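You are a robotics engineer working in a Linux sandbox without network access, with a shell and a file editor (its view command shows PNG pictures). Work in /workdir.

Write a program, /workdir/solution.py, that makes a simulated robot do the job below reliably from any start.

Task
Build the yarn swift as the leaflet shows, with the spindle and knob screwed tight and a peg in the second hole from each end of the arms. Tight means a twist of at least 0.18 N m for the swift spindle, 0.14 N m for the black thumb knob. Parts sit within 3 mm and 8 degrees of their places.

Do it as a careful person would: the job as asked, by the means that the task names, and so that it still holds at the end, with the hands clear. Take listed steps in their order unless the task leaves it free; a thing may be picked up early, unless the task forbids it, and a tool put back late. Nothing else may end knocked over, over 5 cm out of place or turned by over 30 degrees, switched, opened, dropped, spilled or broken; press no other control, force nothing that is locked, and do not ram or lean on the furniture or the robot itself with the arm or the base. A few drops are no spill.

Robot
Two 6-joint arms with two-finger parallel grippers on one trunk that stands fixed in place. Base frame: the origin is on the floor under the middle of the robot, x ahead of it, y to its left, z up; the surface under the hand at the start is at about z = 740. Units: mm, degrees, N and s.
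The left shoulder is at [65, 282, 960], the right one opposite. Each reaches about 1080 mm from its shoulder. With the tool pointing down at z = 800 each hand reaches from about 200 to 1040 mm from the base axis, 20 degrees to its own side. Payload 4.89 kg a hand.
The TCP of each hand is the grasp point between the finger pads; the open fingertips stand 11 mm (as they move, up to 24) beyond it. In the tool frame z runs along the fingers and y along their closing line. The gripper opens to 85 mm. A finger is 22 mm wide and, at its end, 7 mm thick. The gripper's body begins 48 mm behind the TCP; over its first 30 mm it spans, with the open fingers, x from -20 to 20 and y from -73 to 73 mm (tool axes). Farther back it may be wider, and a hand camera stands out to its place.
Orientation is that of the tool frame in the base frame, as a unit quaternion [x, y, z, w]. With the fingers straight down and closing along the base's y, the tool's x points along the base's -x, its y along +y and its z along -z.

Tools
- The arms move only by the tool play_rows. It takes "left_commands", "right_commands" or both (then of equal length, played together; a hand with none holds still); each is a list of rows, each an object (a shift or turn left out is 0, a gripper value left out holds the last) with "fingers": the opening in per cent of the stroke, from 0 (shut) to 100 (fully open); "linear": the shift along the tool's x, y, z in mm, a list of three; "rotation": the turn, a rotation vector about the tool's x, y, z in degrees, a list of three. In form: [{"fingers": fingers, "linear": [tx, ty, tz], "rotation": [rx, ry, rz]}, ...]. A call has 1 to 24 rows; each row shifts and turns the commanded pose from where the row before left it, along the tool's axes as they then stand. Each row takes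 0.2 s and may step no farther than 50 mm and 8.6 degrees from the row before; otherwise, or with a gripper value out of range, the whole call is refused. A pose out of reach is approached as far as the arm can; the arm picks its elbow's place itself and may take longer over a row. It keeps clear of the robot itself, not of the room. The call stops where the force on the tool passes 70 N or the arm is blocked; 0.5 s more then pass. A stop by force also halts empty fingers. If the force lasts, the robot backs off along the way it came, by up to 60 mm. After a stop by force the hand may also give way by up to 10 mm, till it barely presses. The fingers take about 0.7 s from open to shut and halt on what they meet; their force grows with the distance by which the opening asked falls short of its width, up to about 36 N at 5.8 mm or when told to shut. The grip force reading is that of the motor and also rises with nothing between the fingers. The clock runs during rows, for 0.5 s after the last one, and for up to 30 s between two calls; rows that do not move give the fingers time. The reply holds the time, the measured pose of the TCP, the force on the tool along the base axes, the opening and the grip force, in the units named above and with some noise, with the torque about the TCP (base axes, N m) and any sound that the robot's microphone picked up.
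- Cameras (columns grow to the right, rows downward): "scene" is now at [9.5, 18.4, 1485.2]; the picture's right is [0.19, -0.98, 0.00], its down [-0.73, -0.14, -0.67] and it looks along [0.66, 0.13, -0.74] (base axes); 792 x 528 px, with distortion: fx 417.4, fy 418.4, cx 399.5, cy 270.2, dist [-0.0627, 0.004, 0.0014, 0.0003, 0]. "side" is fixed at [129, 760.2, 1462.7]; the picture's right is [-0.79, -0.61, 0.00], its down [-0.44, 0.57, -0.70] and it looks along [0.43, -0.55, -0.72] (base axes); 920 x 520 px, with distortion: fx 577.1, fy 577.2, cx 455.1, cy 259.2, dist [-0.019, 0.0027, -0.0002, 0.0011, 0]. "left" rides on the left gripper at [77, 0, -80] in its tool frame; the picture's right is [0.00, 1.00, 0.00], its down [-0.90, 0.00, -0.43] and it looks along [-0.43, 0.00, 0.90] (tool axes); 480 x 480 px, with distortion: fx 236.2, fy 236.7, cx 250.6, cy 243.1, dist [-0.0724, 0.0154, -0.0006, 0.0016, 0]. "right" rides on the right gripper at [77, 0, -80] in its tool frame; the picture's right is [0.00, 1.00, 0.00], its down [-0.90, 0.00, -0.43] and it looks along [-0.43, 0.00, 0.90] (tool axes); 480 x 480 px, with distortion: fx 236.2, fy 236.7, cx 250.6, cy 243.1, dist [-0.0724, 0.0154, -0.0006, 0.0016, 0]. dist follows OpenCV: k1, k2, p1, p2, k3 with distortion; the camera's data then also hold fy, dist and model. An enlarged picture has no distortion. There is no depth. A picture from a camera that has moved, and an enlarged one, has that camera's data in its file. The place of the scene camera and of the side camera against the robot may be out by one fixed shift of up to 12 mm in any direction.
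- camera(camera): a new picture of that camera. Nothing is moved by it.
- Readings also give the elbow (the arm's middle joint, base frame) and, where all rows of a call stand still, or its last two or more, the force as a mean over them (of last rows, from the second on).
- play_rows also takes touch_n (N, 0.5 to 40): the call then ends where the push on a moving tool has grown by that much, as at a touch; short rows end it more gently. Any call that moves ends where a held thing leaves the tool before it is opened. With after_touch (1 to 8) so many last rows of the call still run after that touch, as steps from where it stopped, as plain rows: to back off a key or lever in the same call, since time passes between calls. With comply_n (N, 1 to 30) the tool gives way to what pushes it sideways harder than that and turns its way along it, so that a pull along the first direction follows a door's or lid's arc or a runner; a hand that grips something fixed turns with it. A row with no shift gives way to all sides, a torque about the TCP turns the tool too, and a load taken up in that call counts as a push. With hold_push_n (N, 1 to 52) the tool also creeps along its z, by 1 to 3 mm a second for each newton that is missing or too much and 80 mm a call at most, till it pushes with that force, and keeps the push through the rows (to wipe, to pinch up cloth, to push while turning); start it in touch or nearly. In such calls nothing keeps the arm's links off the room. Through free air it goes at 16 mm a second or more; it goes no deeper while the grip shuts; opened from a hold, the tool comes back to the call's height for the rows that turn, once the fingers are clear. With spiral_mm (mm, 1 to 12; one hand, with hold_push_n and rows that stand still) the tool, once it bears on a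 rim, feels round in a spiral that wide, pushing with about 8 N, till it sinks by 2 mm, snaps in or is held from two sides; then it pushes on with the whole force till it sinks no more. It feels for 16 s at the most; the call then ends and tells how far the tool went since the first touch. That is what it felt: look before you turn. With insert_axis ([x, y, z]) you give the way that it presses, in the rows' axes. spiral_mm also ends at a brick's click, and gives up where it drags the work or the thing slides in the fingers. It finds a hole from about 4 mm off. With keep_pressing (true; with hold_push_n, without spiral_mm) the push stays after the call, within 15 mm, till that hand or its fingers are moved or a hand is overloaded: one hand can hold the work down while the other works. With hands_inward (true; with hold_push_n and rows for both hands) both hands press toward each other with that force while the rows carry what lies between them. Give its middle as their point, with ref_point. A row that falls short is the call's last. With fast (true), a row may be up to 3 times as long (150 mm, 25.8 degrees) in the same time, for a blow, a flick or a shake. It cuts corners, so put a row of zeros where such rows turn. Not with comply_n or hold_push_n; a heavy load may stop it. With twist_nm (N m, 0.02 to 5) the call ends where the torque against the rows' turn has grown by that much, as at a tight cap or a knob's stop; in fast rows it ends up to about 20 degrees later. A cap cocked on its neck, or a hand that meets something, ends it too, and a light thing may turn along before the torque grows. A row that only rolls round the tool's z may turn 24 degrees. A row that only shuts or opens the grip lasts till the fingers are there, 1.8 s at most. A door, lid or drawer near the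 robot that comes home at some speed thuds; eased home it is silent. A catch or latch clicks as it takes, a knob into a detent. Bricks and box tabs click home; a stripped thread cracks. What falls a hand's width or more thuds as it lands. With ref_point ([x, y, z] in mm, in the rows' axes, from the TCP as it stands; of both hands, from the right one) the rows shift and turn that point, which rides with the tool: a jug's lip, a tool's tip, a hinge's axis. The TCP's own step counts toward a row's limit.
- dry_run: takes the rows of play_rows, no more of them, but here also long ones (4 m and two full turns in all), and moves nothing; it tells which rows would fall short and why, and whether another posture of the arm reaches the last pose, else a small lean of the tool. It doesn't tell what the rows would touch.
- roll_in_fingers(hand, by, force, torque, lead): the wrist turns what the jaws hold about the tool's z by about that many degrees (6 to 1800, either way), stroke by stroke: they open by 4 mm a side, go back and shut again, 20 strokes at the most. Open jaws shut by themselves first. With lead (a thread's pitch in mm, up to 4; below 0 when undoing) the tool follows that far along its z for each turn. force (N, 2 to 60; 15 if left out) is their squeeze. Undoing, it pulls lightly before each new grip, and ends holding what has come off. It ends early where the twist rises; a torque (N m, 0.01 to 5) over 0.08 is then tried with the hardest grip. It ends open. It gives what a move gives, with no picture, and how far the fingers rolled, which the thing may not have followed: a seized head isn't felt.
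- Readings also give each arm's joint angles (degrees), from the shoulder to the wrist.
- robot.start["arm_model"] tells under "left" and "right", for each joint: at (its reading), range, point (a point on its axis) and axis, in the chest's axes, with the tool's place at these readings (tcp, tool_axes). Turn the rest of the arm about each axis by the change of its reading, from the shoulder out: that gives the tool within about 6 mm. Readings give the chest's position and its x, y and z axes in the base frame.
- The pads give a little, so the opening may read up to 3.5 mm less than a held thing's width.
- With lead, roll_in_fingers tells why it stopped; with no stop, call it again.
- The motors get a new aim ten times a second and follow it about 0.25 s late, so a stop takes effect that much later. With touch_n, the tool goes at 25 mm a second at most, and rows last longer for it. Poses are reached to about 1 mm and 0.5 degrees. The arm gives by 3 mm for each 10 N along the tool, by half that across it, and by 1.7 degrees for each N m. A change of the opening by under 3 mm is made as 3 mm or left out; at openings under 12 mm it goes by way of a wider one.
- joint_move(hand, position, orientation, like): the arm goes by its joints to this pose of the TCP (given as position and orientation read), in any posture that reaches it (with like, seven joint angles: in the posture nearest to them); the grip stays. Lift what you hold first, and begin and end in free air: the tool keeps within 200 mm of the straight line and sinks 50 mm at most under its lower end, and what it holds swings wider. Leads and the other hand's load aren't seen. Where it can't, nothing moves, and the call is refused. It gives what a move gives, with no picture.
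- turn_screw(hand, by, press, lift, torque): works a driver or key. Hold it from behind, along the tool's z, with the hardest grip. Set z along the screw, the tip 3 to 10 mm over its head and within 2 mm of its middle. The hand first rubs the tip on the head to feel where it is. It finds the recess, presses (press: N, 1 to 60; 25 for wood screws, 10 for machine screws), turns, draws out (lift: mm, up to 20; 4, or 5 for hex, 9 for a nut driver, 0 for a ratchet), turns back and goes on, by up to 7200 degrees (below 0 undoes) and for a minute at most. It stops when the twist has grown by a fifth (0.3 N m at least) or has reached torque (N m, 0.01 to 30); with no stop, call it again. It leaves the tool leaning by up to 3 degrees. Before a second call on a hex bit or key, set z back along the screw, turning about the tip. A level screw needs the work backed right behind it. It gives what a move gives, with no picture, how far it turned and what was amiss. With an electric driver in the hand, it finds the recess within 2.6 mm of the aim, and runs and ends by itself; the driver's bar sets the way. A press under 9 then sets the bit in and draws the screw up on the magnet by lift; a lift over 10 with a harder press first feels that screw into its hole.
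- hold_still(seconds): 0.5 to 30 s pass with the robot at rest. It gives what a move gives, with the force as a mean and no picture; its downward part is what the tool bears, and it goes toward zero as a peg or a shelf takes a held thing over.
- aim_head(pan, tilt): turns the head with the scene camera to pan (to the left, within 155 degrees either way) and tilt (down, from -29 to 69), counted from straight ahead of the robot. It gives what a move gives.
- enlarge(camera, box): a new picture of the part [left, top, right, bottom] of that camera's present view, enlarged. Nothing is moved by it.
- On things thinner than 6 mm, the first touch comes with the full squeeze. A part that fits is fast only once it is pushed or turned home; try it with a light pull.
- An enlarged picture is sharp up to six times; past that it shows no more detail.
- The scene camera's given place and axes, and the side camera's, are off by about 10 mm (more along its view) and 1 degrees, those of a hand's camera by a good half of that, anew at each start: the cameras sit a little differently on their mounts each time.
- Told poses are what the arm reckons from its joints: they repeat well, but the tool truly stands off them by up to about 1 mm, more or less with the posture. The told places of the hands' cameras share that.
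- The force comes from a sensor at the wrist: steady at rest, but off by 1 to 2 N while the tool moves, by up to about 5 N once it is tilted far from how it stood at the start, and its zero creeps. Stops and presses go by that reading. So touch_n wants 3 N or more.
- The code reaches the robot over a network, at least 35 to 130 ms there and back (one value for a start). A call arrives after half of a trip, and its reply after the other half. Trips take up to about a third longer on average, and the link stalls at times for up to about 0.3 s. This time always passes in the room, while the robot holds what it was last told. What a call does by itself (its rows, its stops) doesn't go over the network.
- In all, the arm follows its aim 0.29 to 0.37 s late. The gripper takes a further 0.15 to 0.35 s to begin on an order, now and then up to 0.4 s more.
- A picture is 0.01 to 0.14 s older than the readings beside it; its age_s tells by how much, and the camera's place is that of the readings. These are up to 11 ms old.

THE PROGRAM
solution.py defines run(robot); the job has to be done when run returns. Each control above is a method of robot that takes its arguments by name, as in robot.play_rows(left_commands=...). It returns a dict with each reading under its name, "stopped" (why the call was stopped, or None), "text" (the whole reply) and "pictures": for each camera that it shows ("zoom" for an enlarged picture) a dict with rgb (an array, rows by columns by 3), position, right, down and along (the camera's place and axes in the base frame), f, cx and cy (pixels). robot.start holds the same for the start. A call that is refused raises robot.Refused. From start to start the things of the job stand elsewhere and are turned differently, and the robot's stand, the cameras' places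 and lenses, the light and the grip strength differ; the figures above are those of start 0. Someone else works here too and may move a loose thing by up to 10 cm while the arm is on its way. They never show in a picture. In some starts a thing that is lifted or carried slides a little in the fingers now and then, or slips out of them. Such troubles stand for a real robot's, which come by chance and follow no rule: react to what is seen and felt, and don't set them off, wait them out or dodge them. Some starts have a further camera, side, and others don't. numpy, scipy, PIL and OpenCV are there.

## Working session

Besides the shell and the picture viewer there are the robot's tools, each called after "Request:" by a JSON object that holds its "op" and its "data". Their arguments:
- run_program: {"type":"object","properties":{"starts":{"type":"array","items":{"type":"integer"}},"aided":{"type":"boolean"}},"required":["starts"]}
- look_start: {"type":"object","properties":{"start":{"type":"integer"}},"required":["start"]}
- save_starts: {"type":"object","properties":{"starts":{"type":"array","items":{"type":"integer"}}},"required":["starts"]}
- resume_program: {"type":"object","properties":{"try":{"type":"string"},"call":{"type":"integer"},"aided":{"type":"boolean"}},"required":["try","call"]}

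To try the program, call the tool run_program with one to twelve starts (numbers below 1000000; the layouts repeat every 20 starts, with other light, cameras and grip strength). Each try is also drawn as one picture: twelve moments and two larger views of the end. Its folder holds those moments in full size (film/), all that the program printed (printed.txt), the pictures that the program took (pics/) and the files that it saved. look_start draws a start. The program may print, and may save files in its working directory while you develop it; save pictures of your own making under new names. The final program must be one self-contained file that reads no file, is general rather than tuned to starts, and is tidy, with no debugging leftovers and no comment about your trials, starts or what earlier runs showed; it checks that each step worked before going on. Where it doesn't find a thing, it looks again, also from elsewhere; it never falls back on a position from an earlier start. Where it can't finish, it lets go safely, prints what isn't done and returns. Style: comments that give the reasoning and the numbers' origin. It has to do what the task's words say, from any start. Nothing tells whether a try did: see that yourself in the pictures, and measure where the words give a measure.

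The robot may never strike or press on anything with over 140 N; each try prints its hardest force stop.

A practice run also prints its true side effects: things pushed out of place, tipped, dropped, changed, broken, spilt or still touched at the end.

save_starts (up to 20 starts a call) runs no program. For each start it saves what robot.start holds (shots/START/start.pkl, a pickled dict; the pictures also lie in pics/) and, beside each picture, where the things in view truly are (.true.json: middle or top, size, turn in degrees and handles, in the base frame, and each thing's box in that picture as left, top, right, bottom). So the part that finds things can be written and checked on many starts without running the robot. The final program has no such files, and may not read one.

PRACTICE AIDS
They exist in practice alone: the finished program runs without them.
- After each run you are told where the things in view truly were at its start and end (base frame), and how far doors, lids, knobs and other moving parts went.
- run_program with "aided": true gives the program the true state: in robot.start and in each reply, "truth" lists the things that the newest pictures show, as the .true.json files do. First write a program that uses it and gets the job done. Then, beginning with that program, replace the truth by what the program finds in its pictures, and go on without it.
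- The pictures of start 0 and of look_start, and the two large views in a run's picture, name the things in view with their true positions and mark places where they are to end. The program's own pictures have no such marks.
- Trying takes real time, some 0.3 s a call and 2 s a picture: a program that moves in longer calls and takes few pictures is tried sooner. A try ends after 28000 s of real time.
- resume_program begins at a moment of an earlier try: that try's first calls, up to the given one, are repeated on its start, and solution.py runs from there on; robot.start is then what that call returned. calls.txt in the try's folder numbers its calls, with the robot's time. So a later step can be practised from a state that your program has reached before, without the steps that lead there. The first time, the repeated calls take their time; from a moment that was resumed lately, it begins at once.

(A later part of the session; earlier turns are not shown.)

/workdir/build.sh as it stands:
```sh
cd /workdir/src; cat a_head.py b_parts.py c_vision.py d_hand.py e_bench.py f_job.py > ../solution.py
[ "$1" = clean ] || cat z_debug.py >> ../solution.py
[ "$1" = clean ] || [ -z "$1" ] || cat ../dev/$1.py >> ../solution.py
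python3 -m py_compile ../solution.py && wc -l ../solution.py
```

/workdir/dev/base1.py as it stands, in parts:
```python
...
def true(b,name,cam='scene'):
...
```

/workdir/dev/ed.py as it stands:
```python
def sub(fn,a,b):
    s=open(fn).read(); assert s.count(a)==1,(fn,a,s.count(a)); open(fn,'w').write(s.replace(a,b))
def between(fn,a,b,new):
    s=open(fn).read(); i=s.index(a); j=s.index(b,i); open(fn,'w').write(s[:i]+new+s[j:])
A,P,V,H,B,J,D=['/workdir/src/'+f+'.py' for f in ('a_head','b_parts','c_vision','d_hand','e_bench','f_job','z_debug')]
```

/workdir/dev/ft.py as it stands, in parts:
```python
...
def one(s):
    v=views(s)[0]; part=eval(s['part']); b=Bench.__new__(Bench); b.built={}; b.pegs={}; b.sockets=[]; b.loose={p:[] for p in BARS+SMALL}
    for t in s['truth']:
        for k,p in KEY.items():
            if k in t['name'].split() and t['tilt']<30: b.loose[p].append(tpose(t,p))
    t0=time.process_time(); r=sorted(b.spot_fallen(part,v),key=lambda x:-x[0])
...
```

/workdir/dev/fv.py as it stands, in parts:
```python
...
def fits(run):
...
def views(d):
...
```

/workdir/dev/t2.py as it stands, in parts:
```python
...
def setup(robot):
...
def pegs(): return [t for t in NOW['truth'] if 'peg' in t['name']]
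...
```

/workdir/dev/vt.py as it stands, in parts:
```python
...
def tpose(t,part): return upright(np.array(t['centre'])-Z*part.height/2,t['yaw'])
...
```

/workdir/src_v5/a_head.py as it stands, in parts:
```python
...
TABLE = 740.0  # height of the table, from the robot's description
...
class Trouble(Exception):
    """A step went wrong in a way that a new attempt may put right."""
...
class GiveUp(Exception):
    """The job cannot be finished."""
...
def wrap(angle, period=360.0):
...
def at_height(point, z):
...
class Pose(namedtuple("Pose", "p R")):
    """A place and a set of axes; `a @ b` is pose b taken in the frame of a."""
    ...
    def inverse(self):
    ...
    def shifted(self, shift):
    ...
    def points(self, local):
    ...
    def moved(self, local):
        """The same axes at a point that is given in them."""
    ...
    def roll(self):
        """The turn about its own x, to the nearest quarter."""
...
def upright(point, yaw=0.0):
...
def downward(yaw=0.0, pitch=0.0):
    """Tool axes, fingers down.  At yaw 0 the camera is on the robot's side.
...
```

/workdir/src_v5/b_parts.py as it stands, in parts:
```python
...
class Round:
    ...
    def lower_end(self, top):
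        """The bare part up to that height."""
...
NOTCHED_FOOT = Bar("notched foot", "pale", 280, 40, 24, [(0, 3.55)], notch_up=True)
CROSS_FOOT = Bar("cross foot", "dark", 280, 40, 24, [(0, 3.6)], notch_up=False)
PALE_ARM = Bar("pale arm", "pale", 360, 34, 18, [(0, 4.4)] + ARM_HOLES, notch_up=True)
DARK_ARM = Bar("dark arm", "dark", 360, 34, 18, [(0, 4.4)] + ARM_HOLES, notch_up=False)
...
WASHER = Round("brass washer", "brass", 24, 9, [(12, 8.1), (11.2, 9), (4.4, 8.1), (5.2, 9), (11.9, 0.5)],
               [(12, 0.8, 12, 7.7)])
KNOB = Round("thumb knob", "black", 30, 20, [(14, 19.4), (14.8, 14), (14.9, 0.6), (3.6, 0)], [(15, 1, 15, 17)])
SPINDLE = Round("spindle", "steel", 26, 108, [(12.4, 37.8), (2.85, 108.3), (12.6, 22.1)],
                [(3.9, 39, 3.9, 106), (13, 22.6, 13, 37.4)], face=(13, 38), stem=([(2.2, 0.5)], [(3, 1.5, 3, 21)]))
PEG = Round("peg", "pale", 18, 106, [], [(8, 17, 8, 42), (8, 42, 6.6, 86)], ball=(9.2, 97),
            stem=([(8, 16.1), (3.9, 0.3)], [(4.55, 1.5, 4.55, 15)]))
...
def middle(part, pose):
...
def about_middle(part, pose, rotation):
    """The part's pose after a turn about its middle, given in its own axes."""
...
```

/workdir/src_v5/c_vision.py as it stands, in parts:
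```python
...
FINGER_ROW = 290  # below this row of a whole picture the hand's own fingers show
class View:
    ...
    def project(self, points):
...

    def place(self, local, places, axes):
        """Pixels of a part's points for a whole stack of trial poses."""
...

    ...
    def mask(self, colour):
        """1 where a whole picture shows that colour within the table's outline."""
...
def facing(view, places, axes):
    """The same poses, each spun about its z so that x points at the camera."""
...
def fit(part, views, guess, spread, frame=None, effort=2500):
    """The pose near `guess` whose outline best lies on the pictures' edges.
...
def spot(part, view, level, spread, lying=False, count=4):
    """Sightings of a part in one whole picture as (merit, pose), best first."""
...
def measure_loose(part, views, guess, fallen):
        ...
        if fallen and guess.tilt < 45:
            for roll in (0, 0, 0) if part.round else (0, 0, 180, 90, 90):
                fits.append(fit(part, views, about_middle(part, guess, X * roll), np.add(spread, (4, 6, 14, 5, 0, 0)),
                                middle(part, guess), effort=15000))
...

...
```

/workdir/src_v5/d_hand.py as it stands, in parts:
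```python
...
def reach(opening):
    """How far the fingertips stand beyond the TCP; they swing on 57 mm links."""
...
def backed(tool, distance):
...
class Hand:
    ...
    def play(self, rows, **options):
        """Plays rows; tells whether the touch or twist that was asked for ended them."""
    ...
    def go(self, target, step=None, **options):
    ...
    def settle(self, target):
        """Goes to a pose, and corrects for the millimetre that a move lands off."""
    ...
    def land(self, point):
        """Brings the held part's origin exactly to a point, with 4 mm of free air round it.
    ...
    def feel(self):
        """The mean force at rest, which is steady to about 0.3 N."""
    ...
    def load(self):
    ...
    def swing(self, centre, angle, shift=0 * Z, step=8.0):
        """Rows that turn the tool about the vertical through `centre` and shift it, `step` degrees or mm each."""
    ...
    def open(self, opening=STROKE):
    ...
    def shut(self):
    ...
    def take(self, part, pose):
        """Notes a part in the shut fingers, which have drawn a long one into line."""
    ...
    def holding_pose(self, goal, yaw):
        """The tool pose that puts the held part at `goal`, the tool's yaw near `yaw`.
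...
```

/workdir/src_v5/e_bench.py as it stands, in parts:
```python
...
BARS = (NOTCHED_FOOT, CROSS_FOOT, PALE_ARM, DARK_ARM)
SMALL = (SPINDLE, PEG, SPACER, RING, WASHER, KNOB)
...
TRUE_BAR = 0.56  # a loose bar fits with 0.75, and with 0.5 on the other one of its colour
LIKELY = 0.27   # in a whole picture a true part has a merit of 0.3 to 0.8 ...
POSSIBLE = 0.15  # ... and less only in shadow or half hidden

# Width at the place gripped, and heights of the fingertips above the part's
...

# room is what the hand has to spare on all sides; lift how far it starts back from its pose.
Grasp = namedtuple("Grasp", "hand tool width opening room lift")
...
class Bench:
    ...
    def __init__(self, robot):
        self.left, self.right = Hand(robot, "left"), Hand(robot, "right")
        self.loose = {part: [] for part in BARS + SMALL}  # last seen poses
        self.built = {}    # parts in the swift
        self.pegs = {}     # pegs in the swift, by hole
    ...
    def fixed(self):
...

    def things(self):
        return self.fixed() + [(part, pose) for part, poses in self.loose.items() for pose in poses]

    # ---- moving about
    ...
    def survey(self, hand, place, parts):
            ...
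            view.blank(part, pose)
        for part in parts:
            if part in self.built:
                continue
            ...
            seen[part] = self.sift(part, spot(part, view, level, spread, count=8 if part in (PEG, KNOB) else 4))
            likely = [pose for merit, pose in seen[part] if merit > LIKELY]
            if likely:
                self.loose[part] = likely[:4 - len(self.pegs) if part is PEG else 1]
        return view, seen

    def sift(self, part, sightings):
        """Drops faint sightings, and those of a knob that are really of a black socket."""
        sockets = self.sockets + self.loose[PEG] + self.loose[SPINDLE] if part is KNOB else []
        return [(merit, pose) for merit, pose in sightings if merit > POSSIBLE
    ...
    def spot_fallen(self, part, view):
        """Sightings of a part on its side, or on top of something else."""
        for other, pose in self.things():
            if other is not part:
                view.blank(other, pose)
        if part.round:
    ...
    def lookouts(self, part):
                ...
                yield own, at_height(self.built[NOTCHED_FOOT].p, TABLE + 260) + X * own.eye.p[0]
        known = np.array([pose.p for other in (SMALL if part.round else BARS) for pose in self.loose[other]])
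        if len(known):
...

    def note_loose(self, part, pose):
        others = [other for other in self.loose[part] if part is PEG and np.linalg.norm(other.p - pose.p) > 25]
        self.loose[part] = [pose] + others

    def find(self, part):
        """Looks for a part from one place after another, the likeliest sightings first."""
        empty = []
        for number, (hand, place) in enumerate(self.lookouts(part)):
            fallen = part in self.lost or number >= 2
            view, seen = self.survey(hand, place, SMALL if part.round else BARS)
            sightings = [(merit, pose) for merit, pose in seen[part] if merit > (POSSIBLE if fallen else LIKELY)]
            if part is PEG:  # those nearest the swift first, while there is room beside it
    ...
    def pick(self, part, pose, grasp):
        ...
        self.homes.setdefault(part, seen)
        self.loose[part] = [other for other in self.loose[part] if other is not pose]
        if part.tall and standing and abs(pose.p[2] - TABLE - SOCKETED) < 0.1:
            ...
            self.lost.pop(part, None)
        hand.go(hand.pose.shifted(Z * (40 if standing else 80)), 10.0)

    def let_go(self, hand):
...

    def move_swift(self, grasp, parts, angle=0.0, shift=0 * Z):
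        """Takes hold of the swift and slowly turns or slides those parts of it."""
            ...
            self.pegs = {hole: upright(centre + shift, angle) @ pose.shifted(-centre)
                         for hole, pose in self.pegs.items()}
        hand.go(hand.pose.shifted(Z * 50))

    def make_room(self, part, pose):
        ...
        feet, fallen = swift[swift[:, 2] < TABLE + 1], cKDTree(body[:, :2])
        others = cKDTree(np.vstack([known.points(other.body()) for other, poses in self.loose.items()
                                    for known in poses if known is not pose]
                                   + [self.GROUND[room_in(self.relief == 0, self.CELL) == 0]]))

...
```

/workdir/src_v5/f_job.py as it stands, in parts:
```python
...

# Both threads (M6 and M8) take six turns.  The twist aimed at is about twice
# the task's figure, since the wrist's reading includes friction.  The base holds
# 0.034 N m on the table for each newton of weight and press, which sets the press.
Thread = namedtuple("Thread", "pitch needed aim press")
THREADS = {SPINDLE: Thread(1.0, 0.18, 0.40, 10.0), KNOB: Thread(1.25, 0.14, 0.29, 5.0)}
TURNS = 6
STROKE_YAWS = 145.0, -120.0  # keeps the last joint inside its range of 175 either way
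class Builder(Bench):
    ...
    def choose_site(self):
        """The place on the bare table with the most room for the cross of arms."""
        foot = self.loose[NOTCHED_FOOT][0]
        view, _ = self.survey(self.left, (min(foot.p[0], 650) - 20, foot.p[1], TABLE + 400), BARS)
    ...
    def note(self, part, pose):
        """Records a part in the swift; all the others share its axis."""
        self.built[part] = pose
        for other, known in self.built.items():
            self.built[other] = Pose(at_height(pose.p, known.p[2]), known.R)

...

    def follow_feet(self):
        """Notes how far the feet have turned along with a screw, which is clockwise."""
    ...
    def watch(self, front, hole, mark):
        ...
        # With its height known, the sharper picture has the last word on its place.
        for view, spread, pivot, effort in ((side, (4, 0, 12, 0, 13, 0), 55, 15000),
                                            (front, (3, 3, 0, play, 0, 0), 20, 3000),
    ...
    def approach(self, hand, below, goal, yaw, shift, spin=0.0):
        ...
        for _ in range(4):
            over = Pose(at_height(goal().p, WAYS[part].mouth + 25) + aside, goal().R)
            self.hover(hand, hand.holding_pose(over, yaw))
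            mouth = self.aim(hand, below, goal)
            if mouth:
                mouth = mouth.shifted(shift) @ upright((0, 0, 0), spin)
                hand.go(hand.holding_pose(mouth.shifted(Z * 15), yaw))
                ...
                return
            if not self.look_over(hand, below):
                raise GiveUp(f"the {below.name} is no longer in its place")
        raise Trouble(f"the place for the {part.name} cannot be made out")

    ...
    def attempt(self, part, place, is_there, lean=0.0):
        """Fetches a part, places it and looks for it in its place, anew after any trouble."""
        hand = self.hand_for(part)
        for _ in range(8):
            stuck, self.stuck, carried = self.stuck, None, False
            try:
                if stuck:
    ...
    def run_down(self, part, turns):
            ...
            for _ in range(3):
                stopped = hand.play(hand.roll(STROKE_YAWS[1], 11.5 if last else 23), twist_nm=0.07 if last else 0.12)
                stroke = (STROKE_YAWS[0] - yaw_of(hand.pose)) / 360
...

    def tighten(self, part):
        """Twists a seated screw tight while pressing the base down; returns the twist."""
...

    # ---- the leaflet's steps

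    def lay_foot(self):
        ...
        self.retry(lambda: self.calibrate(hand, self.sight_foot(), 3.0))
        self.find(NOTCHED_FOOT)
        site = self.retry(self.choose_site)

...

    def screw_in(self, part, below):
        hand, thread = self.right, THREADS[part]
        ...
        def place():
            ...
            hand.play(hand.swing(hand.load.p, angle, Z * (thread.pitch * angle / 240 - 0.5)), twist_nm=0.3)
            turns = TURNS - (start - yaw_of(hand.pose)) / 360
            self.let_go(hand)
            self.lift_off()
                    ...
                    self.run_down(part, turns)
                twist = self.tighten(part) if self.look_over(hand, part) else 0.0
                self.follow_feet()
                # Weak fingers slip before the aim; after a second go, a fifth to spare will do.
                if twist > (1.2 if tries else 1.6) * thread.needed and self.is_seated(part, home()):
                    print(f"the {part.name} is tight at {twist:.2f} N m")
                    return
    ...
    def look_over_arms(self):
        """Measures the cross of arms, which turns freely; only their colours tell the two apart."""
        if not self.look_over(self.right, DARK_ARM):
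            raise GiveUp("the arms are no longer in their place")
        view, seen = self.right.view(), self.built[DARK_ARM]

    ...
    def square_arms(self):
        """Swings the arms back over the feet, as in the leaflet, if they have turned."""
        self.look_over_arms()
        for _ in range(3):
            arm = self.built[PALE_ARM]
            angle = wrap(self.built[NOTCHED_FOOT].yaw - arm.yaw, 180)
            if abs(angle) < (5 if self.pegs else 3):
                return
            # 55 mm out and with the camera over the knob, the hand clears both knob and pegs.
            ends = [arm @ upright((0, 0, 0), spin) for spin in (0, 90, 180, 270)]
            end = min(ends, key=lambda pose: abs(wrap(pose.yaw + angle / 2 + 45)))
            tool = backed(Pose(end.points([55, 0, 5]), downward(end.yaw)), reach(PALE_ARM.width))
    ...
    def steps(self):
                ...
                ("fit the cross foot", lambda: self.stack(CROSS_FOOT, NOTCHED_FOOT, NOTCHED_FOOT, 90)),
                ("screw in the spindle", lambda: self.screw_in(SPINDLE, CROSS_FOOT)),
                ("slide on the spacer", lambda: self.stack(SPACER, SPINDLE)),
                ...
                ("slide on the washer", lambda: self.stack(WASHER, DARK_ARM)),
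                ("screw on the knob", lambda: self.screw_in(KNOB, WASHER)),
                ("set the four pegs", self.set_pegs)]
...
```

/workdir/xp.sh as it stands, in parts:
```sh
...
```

```bash
cd /workdir
cd dev && cat > edit1.py <<'E'
from ed import *
# ---- tightening
between(J,"# Both threads (M6 and M8)","TURNS = 6",'''# Both threads (M6 and M8) take six turns.  The twist aimed at is about twice
# the task's figure, since a single reading may be out by 0.1 N m.  The knob's
# twist passes through the spindle, so it must not be lower than that one needs.
Thread = namedtuple("Thread", "pitch needed aim")
THREADS = {SPINDLE: Thread(1.0, 0.18, 0.36), KNOB: Thread(1.25, 0.14, 0.32)}
''')
sub(J,"hand.roll(STROKE_YAWS[1], 11.5 if last else 23)","hand.roll(STROKE_YAWS[1], 8 if last else 23)")
between(J,"    def tighten(self, part):","    # ---- the leaflet's steps",'''    def twist(self, tool, centre, aim, press):
        """Grips at `tool` and turns about `centre` up to the aim, pressing down; returns the twist reached.

        It turns in single steps, since after a twist stop the wrist comes back a little.
        """
        hand, opening = self.right, self.right.width
        hand.settle(tool.shifted(Z * 20))
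        if hand.go(tool, 3.0, touch_n=6):
            raise Trouble("the fingers cannot get round the screw")
        force, torque = np.mean([(hand.feel(), hand.torque) for _ in range(2)], axis=0)
        hand.shut()
        twists, best, total = [0.0], 0.0, 0.0
        # It ends at the aim; or if nothing resists; or once the fingers slip round,
        # whereby they creep down and would come to rub on what lies below.
        while best < aim and total < (66 if best > 0.09 else 30) and hand.pose.p[2] > tool.p[2] - 2.8:
            missing = np.clip(press - (hand.force - force)[2], -6, 8) * (press > 0)
            angle = 0 if missing > 4 and len(twists) < 4 else 6
            # The arm yields 0.3 mm for each newton along the tool.
            hand.play(hand.swing(centre, -angle, -Z * 0.3 * missing))
            lever = np.cross(hand.pose.p - centre, hand.force - force) / 1000
            twists.append(float((hand.torque - torque + lever)[2]))
            best, total = max(best, np.mean(twists[-2:])), total + angle
        hand.open(opening)
        return best

    def tighten_spindle(self):
        """By its knurled collar, while the left hand holds the base by the end of a foot."""
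        hand, centre, collar = self.right, self.built[SPINDLE].points(Z * 36), 25.2
        # The hand leans away from the left one, so that the rod passes the palm.
        # The fingers' lower corners are then 3.5 mm over the feet.
        tool = backed(Pose(centre, downward(78, -25)), reach(collar) - 6.5)
        hand.open(collar + 16)
        self.travel(hand, Pose(at_height(tool.p, ROD_TOP + 45), tool.R))
        if not self.take_hold(self.end_grasp(self.left, NOTCHED_FOOT, 45, 122, -180)):
            raise Trouble("the left hand cannot get round the foot")
        twist = self.twist(tool, centre, THREADS[SPINDLE].aim, 0.0)
        self.recover(self.left)
        self.park(self.left)
        self.lift_off()
        return twist

    def tighten_knob(self):
        """The arms now cover the feet, so a press holds the base: 0.034 N m for each newton, its weight included."""
        hand, centre = self.right, self.built[KNOB].points(Z * 10)
        tool = backed(Pose(centre, downward(90)), reach(KNOB.width) - 6)
        hand.open(KNOB.width + 16)
        self.travel(hand, Pose(at_height(tool.p, ROD_TOP + 45), tool.R))
        twist = self.twist(tool, centre, THREADS[KNOB].aim, 5.0)
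        self.lift_off()
        self.follow_feet()
        return twist

''')
sub(J,"    def screw_in(self, part, below):","    def screw_in(self, part, below, tighten):")
sub(J,'''                twist = self.tighten(part) if self.look_over(hand, part) else 0.0
                self.follow_feet()
                # Weak fingers slip before the aim; after a second go, a fifth to spare will do.
                if twist > (1.2 if tries else 1.6) * thread.needed and self.is_seated(part, home()):''',
'''                twist = tighten() if self.look_over(hand, part) else 0.0
                # Weak fingers slip before the aim, but gain a little with each go; so less need be to spare.
                best = max(best, twist)
                if best > max(1.7 - 0.3 * tries, 1) * thread.needed and self.is_seated(part, home()):''')
sub(J,'''is tight at {twist:.2f} N m")''','''is tight at {best:.2f} N m")''')
sub(J,"        turns = TURNS\n        self.attempt","        turns, best = TURNS, 0.0\n        self.attempt")
sub(J,"self.screw_in(SPINDLE, CROSS_FOOT))","self.screw_in(SPINDLE, CROSS_FOOT, self.tighten_spindle))")
sub(J,"self.screw_in(KNOB, WASHER))","self.screw_in(KNOB, WASHER, self.tighten_knob))")
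between(J,"            # 55 mm out and with the camera over the knob","            self.look_over_arms()\n\n    def hole",'''            # 55 mm out and with the camera over the knob, the hand clears both knob and pegs.
            self.move_swift(self.end_grasp(self.right, PALE_ARM, -45 - angle / 2, 55), (PALE_ARM, DARK_ARM), angle)
''')
sub(J,'''            arm = self.built[PALE_ARM]
            angle = wrap(self.built[NOTCHED_FOOT].yaw - arm.yaw, 180)''','''            angle = wrap(self.built[NOTCHED_FOOT].yaw - self.built[PALE_ARM].yaw, 180)''')
between(B,"    def move_swift(self","            for part in parts:\n                self.built[part] = self.built[part].shifted",'''    def end_grasp(self, hand, bar, direction, station, spin=0.0):
        """A grasp of the feet or the arms, by that one of the four ends which points nearest to `direction`."""
        end = min((self.built[bar] @ upright((0, 0, 0), quarter) for quarter in (0, 90, 180, 270)),
                  key=lambda pose: abs(wrap(pose.yaw - direction)))
        tool = backed(Pose(end.points([station, 0, 5]), downward(end.yaw + spin)), reach(bar.width))
        return Grasp(hand, tool, bar.width, bar.width + 16, None, 45)

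    def take_hold(self, grasp):
        """Grips the swift; tells whether the fingers got round it."""
        hand = grasp.hand
        hand.open(grasp.opening)
        self.cross(hand, backed(grasp.tool, grasp.lift))
        if hand.go(grasp.tool, 4.0, touch_n=5):
            return False
        hand.shut()
        return abs(hand.width - grasp.width) < 3

    def move_swift(self, grasp, parts, angle=0.0, shift=0 * Z):
        """Takes hold of the swift and slowly turns or slides those parts of it."""
        hand, centre = grasp.hand, self.built[NOTCHED_FOOT].p
        self.park(self.other(hand))
        self.working = hand
        if self.take_hold(grasp):
            hand.play(hand.swing(centre, angle, shift, step=2.0))
''')
sub(B,'''                         for hole, pose in self.pegs.items()}
        hand.go(hand.pose.shifted(Z * 50))''','''                         for hole, pose in self.pegs.items()}
        hand.open(grasp.opening)
        hand.go(hand.pose.shifted(Z * 50))''')

# ---- stuck parts
sub(J,'''        hand = self.hand_for(part)
        for _ in range(8):
            stuck, self.stuck, carried = self.stuck, None, False
''','''        hand, carried = self.hand_for(part), True
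        for _ in range(8):
            # A part that has stopped short is taken from there; if that fails, it is looked for afresh.
            stuck, self.stuck, carried = carried and self.stuck, None, False
''')
sub(V,'''            for roll in (0, 0, 0) if part.round else (0, 0, 180, 90, 90):
                fits.append(fit(part, views, about_middle(part, guess, X * roll), np.add(spread, (4, 6, 14, 5, 0, 0)),''',
'''            for roll in (0, 0, 0) if part.round else (0, 25, -25, 180, 90, 65, 115):
                fits.append(fit(part, views, about_middle(part, guess, X * roll), np.add(spread, (4, 6, 14, 5, 5, 0)),''')

# ---- the swift moved
sub(J,'''    def follow_feet(self):''','''    def find_swift(self, hand, part):
        """Measures a part of the swift again; if it is not there, the whole may have been moved."""
        if self.look_over(hand, part):
            return
        bar = PALE_ARM if PALE_ARM in self.built else NOTCHED_FOOT
        known = self.built[bar]
        self.hover(hand, Pose(at_height(known.p, TABLE + 420), downward()))
        for merit, pose in spot(bar, hand.view(), middle(bar, known).p[2], (8, 6, 0, 0, 0, 3)):
            if merit > POSSIBLE and np.linalg.norm(pose.p - known.p) < 160:
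                move = upright(pose.p, known.yaw + wrap(pose.yaw - known.yaw, 180)) @ known.inverse()
                self.built = {other: move @ old for other, old in self.built.items()}
                self.pegs = {hole: move @ old for hole, old in self.pegs.items()}
                break
        if not self.look_over(hand, part):
            raise GiveUp(f"the {part.name} is no longer in its place")

    def follow_feet(self):''')
sub(J,'''            if not self.look_over(hand, below):
                raise GiveUp(f"the {below.name} is no longer in its place")
''','''            self.find_swift(hand, below)
''')
sub(J,'''        if not self.look_over(self.right, DARK_ARM):
            raise GiveUp("the arms are no longer in their place")
''','''        self.find_swift(self.right, DARK_ARM)
''')

# ---- tall parts that slide
sub(J,'''            over = Pose(at_height(goal().p, WAYS[part].mouth + 25) + aside, goal().R)
''','''            over = Pose(at_height(goal().p, WAYS[part].mouth + 25) + aside, goal().R)
            if part.tall and np.linalg.norm(hand.load.p - over.p) > 30:  # it may have slid far on the way
                self.hover(hand, hand.holding_pose(over.shifted(Z * 45), yaw))
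                hand.measure_slide()
''')
sub(B,'''        hand.go(hand.pose.shifted(Z * (40 if standing else 80)), 10.0)
''','''        # A spindle or peg can slide 60 mm and still be held; even then it has to be out of its socket.
        hand.go(hand.pose.shifted(Z * (40 if standing and not part.tall else 85)), 10.0)
        if standing and part.tall:
            hand.measure_slide()
''')
open(H,'a').write('''
    def measure_slide(self):
        """Notes if a spindle or peg has slid far between the pads, so that it is carried high enough."""
        end, known = self.part.lower_end(42), self.load
        view = self.view(known.points(Z * 5), 110)
        stayed, slid = (fit(end, [view], known.moved(-Z * slide), (1.5, 1.5, spread, 1.5, 3, 0),
                            Pose(known.points(Z * 55), facing(view, known.p[None], known.R[None])[0]), effort=4000)
                        for slide, spread in ((2, 6), (35, 27)))
        if slid[1] > stayed[1] + 0.1:
            self.held = self.pose.inverse() @ slid[0]
''')

# ---- bookkeeping
sub(B,'''# room is what the hand has to spare''','''Sighting = namedtuple("Sighting", "merit part pose")
# room is what the hand has to spare''')
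sub(B,'''LIKELY = 0.27   # in a whole picture a true part has a merit of 0.3 to 0.8 ...
POSSIBLE = 0.15  # ... and less only in shadow or half hidden''','''LIKELY = 0.27   # in a whole picture a true part has a merit of 0.3 to 0.8 ...
POSSIBLE = 0.15  # ... and less only in shadow or half hidden
CERTAIN = 0.55  # no other thing passes for it with so high a merit''')
sub(B,"        self.loose = {part: [] for part in BARS + SMALL}  # last seen poses\n","        self.loose = []    # the last sightings of the parts that are still to be fitted\n")
sub(B,'''    def things(self):
        return self.fixed() + [(part, pose) for part, poses in self.loose.items() for pose in poses]
''','''    def things(self, merit=0.0):
        return self.fixed() + [(known.part, known.pose) for known in self.loose if known.merit > merit]

    def poses_of(self, *parts):
        return [known.pose for known in self.loose if known.part in parts]
''')
sub(B,'''            likely = [pose for merit, pose in seen[part] if merit > LIKELY]
            if likely:
                self.loose[part] = likely[:4 - len(self.pegs) if part is PEG else 1]
        return view, seen
''','''            self.merge(part, [Sighting(merit, part, pose) for merit, pose in seen[part] if merit > LIKELY], view)
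        return view, seen

    def merge(self, part, new, view):
        """Keeps the best of a part's old and new sightings; one that this picture should show and does not, fades."""
        old = [known for known in self.loose if known.part is part]

        def same(one, others):
            return [other for other in others if np.linalg.norm(other.pose.p - one.pose.p) < 25]

        merged = [one._replace(merit=max(other.merit for other in same(one, old + [one]))) for one in new]
        merged += [one._replace(merit=one.merit / (1 + view.shows(one.pose.points(part.body()))))
                   for one in old if not same(one, new)]
        merged.sort(key=lambda one: -one.merit)
        self.loose = ([known for known in self.loose if known.part is not part]
                      + [one for one in merged[:4 - len(self.pegs) if part is PEG else 1] if one.merit > POSSIBLE])
''')
sub(B,"self.sockets + self.loose[PEG] + self.loose[SPINDLE] if","self.sockets + self.poses_of(PEG, SPINDLE) if")
sub(B,'''        for other, pose in self.things():
            if other is not part:
                view.blank''','''        for other, pose in self.things(CERTAIN):
            if other is not part:
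                view.blank''')
sub(B,"known = np.array([pose.p for other in (SMALL if part.round else BARS) for pose in self.loose[other]])","known = np.array([pose.p for pose in self.poses_of(*(SMALL if part.round else BARS))])")
between(B,"    def note_loose(self","    def find(self, part)",'''    def note_loose(self, part, pose):
        """Records a part that has been seen from close by, in place of what was taken to be there."""
        body = cKDTree(pose.points(part.body())[:, :2])

        def is_replaced(known):
            near = body.query(middle(known.part, known.pose).p[:2])[0] < 14
            return (near or part is not PEG) if known.part is part else (near and known.merit < CERTAIN)

        self.loose = [Sighting(0.7, part, pose)] + [known for known in self.loose if not is_replaced(known)]

''')
sub(B,"self.loose[part] = [other for other in self.loose[part] if other is not pose]","self.loose = [known for known in self.loose if known.pose is not pose]")
sub(B,'''        others = cKDTree(np.vstack([known.points(other.body()) for other, poses in self.loose.items()
                                    for known in poses if known is not pose]
                                   +''','''        others = cKDTree(np.vstack([known.points(other.body()) for _, other, known in self.loose if known is not pose]
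                                   +''')
sub(J,"foot = self.loose[NOTCHED_FOOT][0]","foot = self.find(NOTCHED_FOOT)")
sub(J,"        self.find(NOTCHED_FOOT)\n        site =","        site =")
sub(V,'''    def place(self, local, places, axes):''','''    def shows(self, points):
        """Whether all those points lie in the free part of a whole picture."""
        u, v = self.project(points)
        return bool(np.all((0 < u) & (u < self.rgb.shape[1]) & (0 < v) & (v < FINGER_ROW)))

    def place(self, local, places, axes):''')
E
python3 edit1.py && cd .. && sh build.sh && grep -n "loose" src/*.py | cut -c1-170
```

```text
2190 ../solution.py
src/c_vision.py:263:def measure_loose(part, views, guess, fallen):
src/c_vision.py:264:    """Pose and quality of a loose part; one that has fallen may lie in any way."""
src/e_bench.py:10:TRUE_BAR = 0.56  # a loose bar fits with 0.75, and with 0.5 on the other one of its colour
src/e_bench.py:50:        self.loose = []    # the last sightings of the parts that are still to be fitted
src/e_bench.py:72:        return self.fixed() + [(known.part, known.pose) for known in self.loose if known.merit > merit]
src/e_bench.py:75:        return [known.pose for known in self.loose if known.part in parts]
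src/e_bench.py:171:        old = [known for known in self.loose if known.part is part]
src/e_bench.py:180:        self.loose = ([known for known in self.loose if known.part is not part]
src/e_bench.py:250:        """The pose of a loose part from close by, or None if it is not there."""
src/e_bench.py:251:        pose, quality = measure_loose(part, self.stereo(hand, part, guess), guess, fallen)
src/e_bench.py:263:    def note_loose(self, part, pose):
src/e_bench.py:271:        self.loose = [Sighting(0.7, part, pose)] + [known for known in self.loose if not is_replaced(known)]
src/e_bench.py:291:                    self.note_loose(part, pose)
src/e_bench.py:444:        self.loose = [known for known in self.loose if known.pose is not pose]
src/e_bench.py:526:        others = cKDTree(np.vstack([known.points(other.body()) for _, other, known in self.loose if known is not pose]
src/e_bench.py:634:                self.note_loose(part, pose)
src/f_job.py:233:        The loose arms tip under 0.6 N at the hole, far below any touch guard, and
src/f_job.py:299:                self.note_loose(part, hand.origin[0])
```

```bash
cd /workdir/dev && cat > edit2.py <<'E'
from ed import *
sub(J,'''                best = max(best, twist)
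                if best > max''','''                if twist > max''')
sub(J,'''is tight at {best:.2f} N m")''','''is tight at {twist:.2f} N m")''')
sub(J,"turns, best = TURNS, 0.0\n","turns = TURNS\n")
sub(J,'''        self.built[part] = pose
        for other, known in self.built.items():''','''        self.built[part] = pose
        self.loose = [known for known in self.loose if known.part is not part]
        for other, known in self.built.items():''')
E
python3 edit2.py
cat > s1_body.py <<'E'
def _run(robot):
    global log
    log=_log
    b=setup(robot); R=b.right; b.working=R; rng=np.random.default_rng(START)
    for part,slides in ((SPINDLE,(0,10,22,36,50)),(PEG,(0,12,25,42))):
        pose=b.find(part); g=b.plan_grasp(R,part,pose,b.standing_grasps(part,pose,20.0*(part is PEG and START==9)))
        R.open(g.opening+4); b.travel(R,backed(g.tool,g.lift))
        for s in slides:
            R.settle(g.tool.shifted(Z*s)); R.shut(); at=R.pose; R.take(part,pose.shifted(Z*s)); true=R.pose.inverse()@pose
            for up in ([0,0,85],[0,200,130]):
                h=R.held; R.go(at.shifted(Z*up[2]),15.); R.go(at.shifted(up)); R.measure_slide()
                log('RESULT',part.name,s,up,'w',R.width,'err',R.held.p-true.p); R.held=h
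            R.go(at.shifted(Z*130)); R.go(at.shifted(Z*30)); R.land(R.load.p+(at.p+Z*24-R.pose.p)); log(R.go(at.shifted(Z*1),3.,touch_n=5)); R.open(g.opening+4)
        R.go(R.pose.shifted(Z*90))
E
cd .. && sh xp.sh s1
```

```text
2323 ../solution.py
```

Request:
{"op": "run_program", "data": {"starts": [18,4,9], "aided": true}}

```text
start 18: the program ran to its end; ended at 253 s after 173 calls; force stops 0; side effects: none; picture: runs/043_start18/film.png
truly, at the start (base frame, mm): notched swift foot middle [653.0, 13.0, 752.0], turned -163.0 degrees; swift cross foot middle [674.0, 309.0, 756.0], turned 4.0 degrees; wooden spacer middle [601.0, -159.0, 757.0], turned 170.0 degrees; nylon bearing ring middle [483.0, -230.0, 750.0], turned 34.0 degrees; brass washer middle [565.0, -251.0, 750.0], turned 173.0 degrees; pale swift arm middle [618.0, 512.0, 755.0], turned 9.0 degrees; dark swift arm middle [631.0, 433.0, 755.0], turned 9.0 degrees; yarn peg middle [760.0, -125.0, 800.0], turned -90.0 degrees; yarn peg middle [760.0, -200.0, 800.0], turned -90.0 degrees; yarn peg middle [760.0, -275.0, 800.0], turned -90.0 degrees; yarn peg middle [680.0, -275.0, 800.0], turned -90.0 degrees; swift spindle middle [680.0, -125.0, 801.0], turned -90.0 degrees; black thumb knob middle [605.0, -332.0, 753.0], turned -104.0 degrees; parts board middle [645.0, -200.0, 754.0], turned -90.0 degrees; parts board middle [631.0, 433.0, 743.0], turned -81.0 degrees; leaflet middle [973.0, 214.0, 873.0], turned -83.0 degrees
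truly, at the end (base frame, mm): notched swift foot middle [653.0, 13.0, 752.0], turned -163.0 degrees; swift cross foot middle [674.0, 309.0, 756.0], turned 4.0 degrees; wooden spacer middle [601.0, -159.0, 757.0], turned 170.0 degrees; nylon bearing ring middle [483.0, -230.0, 750.0], turned 34.0 degrees; brass washer middle [565.0, -251.0, 750.0], turned 173.0 degrees; pale swift arm middle [618.0, 512.0, 755.0], turned 9.0 degrees; dark swift arm middle [631.0, 433.0, 755.0], turned 9.0 degrees; yarn peg middle [761.0, -124.0, 800.0], turned -90.0 degrees; yarn peg middle [760.0, -200.0, 800.0], turned -90.0 degrees; yarn peg middle [760.0, -275.0, 800.0], turned -90.0 degrees; yarn peg middle [680.0, -275.0, 800.0], turned -90.0 degrees; swift spindle middle [680.0, -125.0, 801.0], turned -89.0 degrees; black thumb knob middle [605.0, -332.0, 753.0], turned -104.0 degrees; parts board middle [645.0, -200.0, 754.0], turned -90.0 degrees; parts board middle [631.0, 433.0, 743.0], turned -81.0 degrees; leaflet middle [973.0, 214.0, 873.0], turned -83.0 degrees

start 4: the program ran to its end; ended at 217 s after 160 calls; force stops 0; side effects: none; picture: runs/043_start4/film.png
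truly, at the start (base frame, mm): notched swift foot middle [577.0, 71.0, 752.0], turned -180.0 degrees; swift cross foot middle [508.0, 221.0, 758.0], turned -15.0 degrees; wooden spacer middle [471.0, -400.0, 757.0], turned 170.0 degrees; nylon bearing ring middle [390.0, -301.0, 750.0], turned 23.0 degrees; brass washer middle [517.0, -267.0, 750.0], turned 63.0 degrees; pale swift arm middle [549.0, 375.0, 755.0], turned -15.0 degrees; dark swift arm middle [529.0, 298.0, 755.0], turned -15.0 degrees; yarn peg middle [651.0, -277.0, 800.0], turned -99.0 degrees; yarn peg middle [639.0, -351.0, 800.0], turned -99.0 degrees; yarn peg middle [626.0, -425.0, 800.0], turned -99.0 degrees; yarn peg middle [547.0, -412.0, 800.0], turned -99.0 degrees; swift spindle middle [572.0, -264.0, 801.0], turned -99.0 degrees; black thumb knob middle [389.0, -401.0, 756.0], turned -137.0 degrees; parts board middle [525.0, -332.0, 754.0], turned -99.0 degrees; leaflet middle [865.0, 72.0, 873.0], turned -83.0 degrees; parts board middle [529.0, 298.0, 743.0], turned -105.0 degrees
truly, at the end (base frame, mm): notched swift foot middle [577.0, 71.0, 752.0], turned -180.0 degrees; swift cross foot middle [508.0, 221.0, 758.0], turned -15.0 degrees; wooden spacer middle [471.0, -400.0, 757.0], turned 170.0 degrees; nylon bearing ring middle [390.0, -301.0, 750.0], turned 23.0 degrees; brass washer middle [517.0, -267.0, 750.0], turned 63.0 degrees; pale swift arm middle [549.0, 375.0, 755.0], turned -15.0 degrees; dark swift arm middle [529.0, 298.0, 755.0], turned -15.0 degrees; yarn peg middle [651.0, -277.0, 800.0], turned -100.0 degrees; yarn peg middle [639.0, -351.0, 800.0], turned -99.0 degrees; yarn peg middle [626.0, -425.0, 800.0], turned -99.0 degrees; yarn peg middle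 [547.0, -412.0, 800.0], turned -99.0 degrees; swift spindle middle [572.0, -264.0, 801.0], turned -105.0 degrees; black thumb knob middle [389.0, -401.0, 756.0], turned -137.0 degrees; parts board middle [525.0, -332.0, 754.0], turned -99.0 degrees; leaflet middle [865.0, 72.0, 873.0], turned -83.0 degrees; parts board middle [529.0, 298.0, 743.0], turned -105.0 degrees

start 9: the program ran to its end; ended at 236 s after 164 calls; force stops 0; side effects: none; picture: runs/043_start9/film.png
truly, at the start (base frame, mm): notched swift foot middle [647.0, 196.0, 752.0], turned -107.0 degrees; swift cross foot middle [642.0, 417.0, 758.0], turned -4.0 degrees; wooden spacer middle [537.0, -114.0, 757.0], turned -158.0 degrees; nylon bearing ring middle [678.0, -29.0, 748.0], turned 80.0 degrees; brass washer middle [479.0, -21.0, 744.0], turned -116.0 degrees; pale swift arm middle [655.0, 577.0, 755.0], turned -4.0 degrees; dark swift arm middle [649.0, 497.0, 755.0], turned -4.0 degrees; yarn peg middle [763.0, -86.0, 800.0], turned -91.0 degrees; yarn peg middle [762.0, -161.0, 800.0], turned -91.0 degrees; yarn peg middle [761.0, -236.0, 800.0], turned -91.0 degrees; yarn peg middle [681.0, -235.0, 800.0], turned -91.0 degrees; swift spindle middle [683.0, -85.0, 801.0], turned -91.0 degrees; black thumb knob middle [482.0, -245.0, 755.0], turned 145.0 degrees; parts board middle [647.0, -159.0, 754.0], turned -91.0 degrees; parts board middle [649.0, 497.0, 743.0], turned -94.0 degrees; leaflet middle [965.0, 318.0, 873.0], turned -93.0 degrees
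truly, at the end (base frame, mm): notched swift foot middle [647.0, 196.0, 752.0], turned -107.0 degrees; swift cross foot middle [642.0, 417.0, 758.0], turned -4.0 degrees; wooden spacer middle [537.0, -114.0, 757.0], turned -158.0 degrees; nylon bearing ring middle [678.0, -29.0, 748.0], turned 80.0 degrees; brass washer middle [479.0, -21.0, 744.0], turned -116.0 degrees; pale swift arm middle [655.0, 577.0, 755.0], turned -4.0 degrees; dark swift arm middle [649.0, 497.0, 755.0], turned -4.0 degrees; yarn peg middle [763.0, -85.0, 800.0], turned -90.0 degrees; yarn peg middle [762.0, -161.0, 800.0], turned -91.0 degrees; yarn peg middle [761.0, -236.0, 800.0], turned -91.0 degrees; yarn peg middle [681.0, -235.0, 800.0], turned -91.0 degrees; swift spindle middle [683.0, -85.0, 801.0], turned -94.0 degrees; black thumb knob middle [482.0, -245.0, 755.0], turned 145.0 degrees; parts board middle [647.0, -159.0, 754.0], turned -91.0 degrees; parts board middle [649.0, 497.0, 743.0], turned -94.0 degrees; leaflet middle [965.0, 318.0, 873.0], turned -93.0 degrees
```

```bash
cd /workdir && for s in 18 4 9; do echo == $s; grep -E "measure_slide|RESULT" runs/043_start$s/log.txt | awk '/measure_slide/{for(i=1;i<=NF;i++) if($i=="q") printf "%s %s ",$3,$(i+1)} /RESULT/{$1="";$2="";$3="";print}'; done
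```

```text
== 18
   spindle 0 [0, 0, 85] w 8.0 err [ 0. -0.2 0. ]
   spindle 0 [0, 200, 130] w 8.0 err [ 0. -0.2 0. ]
   spindle 10 [0, 0, 85] w 8.0 err [ 0. 0.8 -10. ]
   spindle 10 [0, 200, 130] w 8.0 err [ 0. 0.8 -10. ]
   spindle 22 [0, 0, 85] w 8.0 err [ 0.4 -0.3 -2.8]
   spindle 22 [0, 200, 130] w 8.0 err [ 0.3 -0.1 -2.3]
   spindle 36 [0, 0, 85] w 8.0 err [ 0.4 0.3 -2.2]
   spindle 36 [0, 200, 130] w 8.0 err [ 0.2 0.2 -1.6]
   spindle 50 [0, 0, 85] w 7.6 err [ 1. -0.5 -2.2]
   spindle 50 [0, 200, 130] w 7.6 err [ 0.8 -0.5 -2.3]
   peg 0 [0, 0, 85] w 15.5 err [ 0. -0.5 0. ]
   peg 0 [0, 200, 130] w 15.5 err [ 0. -0.5 0. ]
   peg 12 [0, 0, 85] w 17.2 err [ 0. -0. -12.]
   peg 12 [0, 200, 130] w 17.2 err [ 0. -0. -12.]
   peg 25 [0, 0, 85] w 17.6 err [ 1.3 -0.1 -2. ]
   peg 25 [0, 200, 130] w 17.6 err [ 1.3 -0.1 -1.9]
   peg 42 [0, 0, 85] w 17.6 err [ 1.3 0.1 -2.5]
   peg 42 [0, 200, 130] w 17.6 err [ 1.2 -0. -2. ]
== 4
   spindle 0 [0, 0, 85] w 8.0 err [0. 0.1 0. ]
   spindle 0 [0, 200, 130] w 8.0 err [0. 0.1 0. ]
   spindle 10 [0, 0, 85] w 7.6 err [ -0. 0. -10.]
   spindle 10 [0, 200, 130] w 7.6 err [ -0. 0. -10.]
   spindle 22 [0, 0, 85] w 7.6 err [ 0.5 0.8 -1.6]
   spindle 22 [0, 200, 130] w 7.6 err [ 0.3 0.7 -0.8]
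   spindle 36 [0, 0, 85] w 7.6 err [ 0.7 0.3 -1.7]
   spindle 36 [0, 200, 130] w 7.6 err [ 0.3 -0.3 -1.2]
   spindle 50 [0, 0, 85] w 7.1 err [ 0.2 0.4 -1.7]
   spindle 50 [0, 200, 130] w 7.1 err [ 0.1 0.6 -1. ]
   peg 0 [0, 0, 85] w 15.5 err [ 0. -0.1 -0. ]
   peg 0 [0, 200, 130] w 15.5 err [ 0. -0.1 -0. ]
   peg 12 [0, 0, 85] w 14.7 err [ -0. -0.6 -12. ]
   peg 12 [0, 200, 130] w 14.7 err [ -0. -0.6 -12. ]
   peg 25 [0, 0, 85] w 16.8 err [ 0.2 -0.4 -1.4]
   peg 25 [0, 200, 130] w 16.8 err [ 0.3 -0.4 -1.3]
   peg 42 [0, 0, 85] w 17.6 err [ 1.1 0.7 -2.6]
   peg 42 [0, 200, 130] w 17.6 err [ 1. 0.6 -2.3]
== 9
   spindle 0 [0, 0, 85] w 8.0 err [ 0. -0.2 0. ]
   spindle 0 [0, 200, 130] w 8.0 err [ 0. -0.2 0. ]
   spindle 10 [0, 0, 85] w 8.0 err [ 0. 0.3 -10. ]
   spindle 10 [0, 200, 130] w 8.0 err [ 0. 0.3 -10. ]
   spindle 22 [0, 0, 85] w 8.0 err [-0.4 0. -2.4]
   spindle 22 [0, 200, 130] w 8.0 err [ 1.3 0.2 -3.1]
   spindle 36 [0, 0, 85] w 8.0 err [ 0.3 0.6 -2.9]
   spindle 36 [0, 200, 130] w 8.0 err [ 0.2 0.5 -3.1]
   spindle 50 [0, 0, 85] w 7.7 err [-0.3 0.2 -3.1]
   spindle 50 [0, 200, 130] w 7.7 err [ 0.3 -0.5 -3.5]
   peg 0 [0, 0, 85] w 15.7 err [ 0. -0.2 0. ]
   peg 0 [0, 200, 130] w 15.7 err [ 0. -0.2 0. ]
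   peg 12 [0, 0, 85] w 15.4 err [ -4.1 0. -11.3]
   peg 12 [0, 200, 130] w 15.4 err [ -4.1 0. -11.3]
   peg 25 [0, 0, 85] w 17.6 err [ 0. -0.4 0.4]
   peg 25 [0, 200, 130] w 17.6 err [0.1 0.1 0.2]
   peg 42 [0, 0, 85] w 17.9 err [0.1 0.3 0.1]
   peg 42 [0, 200, 130] w 17.9 err [0.3 0.8 0.5]
```

```bash
cd /workdir/dev && python3 - <<'E'
from ed import *
sub(J,"(side, (4, 0, 12, 0, 13, 0), 55, 15000)","(side, (4, 0, 15, 0, 13, 0), 55, 18000)")
sub('ft.py',"b.loose={p:[] for p in BARS+SMALL}","b.loose=[]; b.relief=np.full(b.GROUND.shape[:2],np.nan)")
sub('ft.py',"b.loose[p].append(tpose(t,p))","b.loose.append(Sighting(.7,p,tpose(t,p)))")
E
cat fv.py | head -50; cat mkset.py; python3 ft.py SPINDLE
```

```text
from vt import *
import re
np.set_printoptions(precision=1,suppress=True,linewidth=160)
def fits(run):
    out={}; import glob
    for fn in sorted(glob.glob(f'/workdir/runs/{run}/fits*.pkl')):
        f=open(fn,'rb')
        while True:
            try: d=pickle.load(f)
            except Exception: break
            out[d['n']]=d
    for l in open(f'/workdir/runs/{run}/log.txt'):
        m=re.search(r'fit#(\d+).*ERR \[(.*?)\] tilt (\d+)',l)
        if m and int(m[1]) in out: out[int(m[1])]['err']=np.array([float(x) for x in m[2].split()]); out[int(m[1])]['ttilt']=int(m[3])
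    return out
def views(d):
    V=[View(dict(raw,rgb=cv2.imdecode(png,1)),mount) for raw,mount,call,png in d['views']]
    for v,c in zip(V,d.get('cams',[])): v.camera=Pose(*c)
    return V
def part_of(d): return eval(d['part'])
def centre(d): return Pose(*d['pose']).points(Z*part_of(d).height/2)-d['err']
def show(run,ns,cols=3,w=480,f='/tmp/a.png',crop=None):
    F=fits(run); grid(f,[draw(part_of(F[n]),v,Pose(*F[n]['pose']),crop) if 'pose' in F[n] else v.rgb.astype(np.uint8) for n in ns for v in views(F[n])],cols,w)
from fv import *
import glob,os
S=[]; M=[]
KEY={'spindle':'SPINDLE','peg':'PEG','spacer':'SPACER','ring':'RING','washer':'WASHER','knob':'KNOB'}
for run in sorted(os.path.basename(r) for r in glob.glob('/workdir/runs/0*') if glob.glob(r+'/fits*.pkl')):
    try: F=fits(run)
    except Exception as e: print(run,e); continue
    seen=set()
    for n in sorted(F):
        d=F[n]
        if d.get('who')=='survey' and d.get('truth'):
            v=views(d)[0]
            for t in d['truth']:
                k=[K for k,K in KEY.items() if k in t['name'].split()]
                if not k or t['tilt']<45 or t['centre'][2]<735: continue
                u,w=v.project(np.array(t['centre'],float))
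                key=(k[0],tuple(np.round(np.array(t['centre'])/6)),tuple(np.round(v.camera.p/25)))
                if 25<u<455 and 25<w<275 and key not in seen:
                    seen.add(key); S.append(dict(run=run,n=n,part=k[0],t=t,views=d['views'],truth=d['truth']))
pickle.dump(S,open('/workdir/dev/fallen.pkl','wb'))
from collections import Counter
print(Counter((s['run'],s['part']) for s in S))
04013#36 SPINDLE true 0.39/3 false 0.25 0.24 0.21 2s
04013#41 SPINDLE true 0.39/2 false  1s
04013#43 SPINDLE true 0.33/1 false  1s
04014#28 SPINDLE true 0.33/5 false 0.30 0.28 0.23 1s
04014#35 SPINDLE true 0.35/5 false 0.29 0.27 0.26 2s
04014#49 SPINDLE true 0.38/5 false 0.28 0.24 0.23 1s
04014#56 SPINDLE true - false  1s
04014#67 SPINDLE true - false 0.31 0.29 0.27 1s
04014#80 SPINDLE true - false 0.18 0.18 0.17 2s
04014#87 SPINDLE true 0.26/5 false  1s
04014#98 SPINDLE true 0.25/1 false  1s
04014#100 SPINDLE true 0.23/1 false  1s
04014#129 SPINDLE true 0.32/1 false 0.17 1s
04014#134 SPINDLE true 0.21/4 false 0.19 1s
04014#136 SPINDLE true 0.17/2 false  1s
04014#142 SPINDLE true 0.17/1 false  1s
04014#147 SPINDLE true - false  1s
04014#149 SPINDLE true 0.34/3 false 0.18 2s
04015#34 SPINDLE true - false 0.24 0.21 0.20 2s
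04015#39 SPINDLE true 0.15/4 false  1s
04015#54 SPINDLE true 0.23/2 false  1s
04015#61 SPINDLE true - false 0.30 0.22 0.22 2s
04015#70 SPINDLE true 0.19/1 false  1s
04015#85 SPINDLE true 0.23/1 false  2s
04015#92 SPINDLE true 0.29/2 false  2s
04016#42 SPINDLE true - false 0.27 0.25 0.25 2s
04016#51 SPINDLE true - false  1s
04016#66 SPINDLE true - false  1s
04016#71 SPINDLE true - false 0.24 0.22 0.21 2s
04016#125 SPINDLE true - false 0.23 0.20 0.20 2s
04018#53 SPINDLE true 0.30/2 false  2s
04018#60 SPINDLE true 0.27/3 false 0.17 1s
```

```bash
cd /workdir/dev && cat vt.py | head -60; cat > /tmp/v.py <<'E'
from fv import *
S=[s for s in pickle.load(open('fallen.pkl','rb')) if s['part']=='SPINDLE']
ims=[]
for s in S:
    if (s['run'][9:],s['n']) in (('14',56),('14',67),('14',80),('14',147),('15',34),('15',61),('16',42),('16',51),('16',71),('14',142),('15',39),('13',41)):
        v=views(s)[0]; u,w=v.project(np.array(s['t']['centre'],float)); u,w=int(u),int(w)
        im=v.rgb.astype(np.uint8); m=im.copy(); m[v.mask('steel')>0]=(255,0,0); m[v.mask('board')>0]=(0,0,255)
        pad=lambda a:cv2.copyMakeBorder(a,50,50,50,50,0)[w:w+100,u:u+100]
        ims+= [cv2.resize(np.hstack([pad(im),pad(m)]),None,fx=2,fy=2)]
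cv2.imwrite('/tmp/a.png',np.vstack([np.hstack(ims[i:i+3]) for i in range(0,12,3)])[...,::-1])
E
PYTHONPATH=. python3 /tmp/v.py
```

```text
import sys,time,pickle,os
from ds import *
exec(''.join(open('/workdir/src/'+f).read() for f in ('a_head.py','b_parts.py','c_vision.py','d_hand.py','e_bench.py')))
KEY={'notched':NOTCHED_FOOT,'cross':CROSS_FOOT,'pale':PALE_ARM,'dark':DARK_ARM,'spacer':SPACER,'ring':RING,'washer':WASHER,'knob':KNOB,'spindle':SPINDLE,'peg':PEG}
def truth(T,k): return [t for t in T if k+' ' in t['name']+' ']
def tpose(t,part): return upright(np.array(t['centre'])-Z*part.height/2,t['yaw'])
def draw(part,view,pose,crop=None):
    im=view.rgb.astype(np.uint8).copy(); s=2; im=cv2.resize(im,None,fx=s,fy=s,interpolation=cv2.INTER_CUBIC)
    o=visible_outline(part,view,pose); ax=pose.R[None]
    if part.round: ax=facing(view,pose.p[None],ax)
    u,v=view.place(o[:,:3],pose.p[None],ax); m,_=edge_match(part,o,view,pose.p[None],pose.R[None],(0.6,))
    for a,b,c in zip(u[0],v[0],m[0]): cv2.circle(im,(int((a+.5)*s*16-8),int((b+.5)*s*16-8)),28,(0,255,0) if c>.5 else (255,0,0),-1,cv2.LINE_AA,4)
    if crop:
        cu,cv=(u.min()+u.max())/2*s,(v.min()+v.max())/2*s; r=max(np.ptp(u),np.ptp(v))*s*0.65
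        im=cv2.getRectSubPix(im,(int(2*r),int(2*r)),(float(cu),float(cv)))
    return im
def mounts(s):
    return pickle.load(open('/tmp/mounts.pkl','rb'))[s]Traceback (most recent call last):
  File "/tmp/v.py", line 1, in <module>
    from fv import *
  File "/workdir/dev/fv.py", line 1, in <module>
    from vt import *
  File "/workdir/dev/vt.py", line 2, in <module>
    from ds import *
  File "/workdir/dev/ds.py", line 1, in <module>
    import pickle,numpy as np,cv2,glob
ModuleNotFoundError: No module named 'cv2'
```

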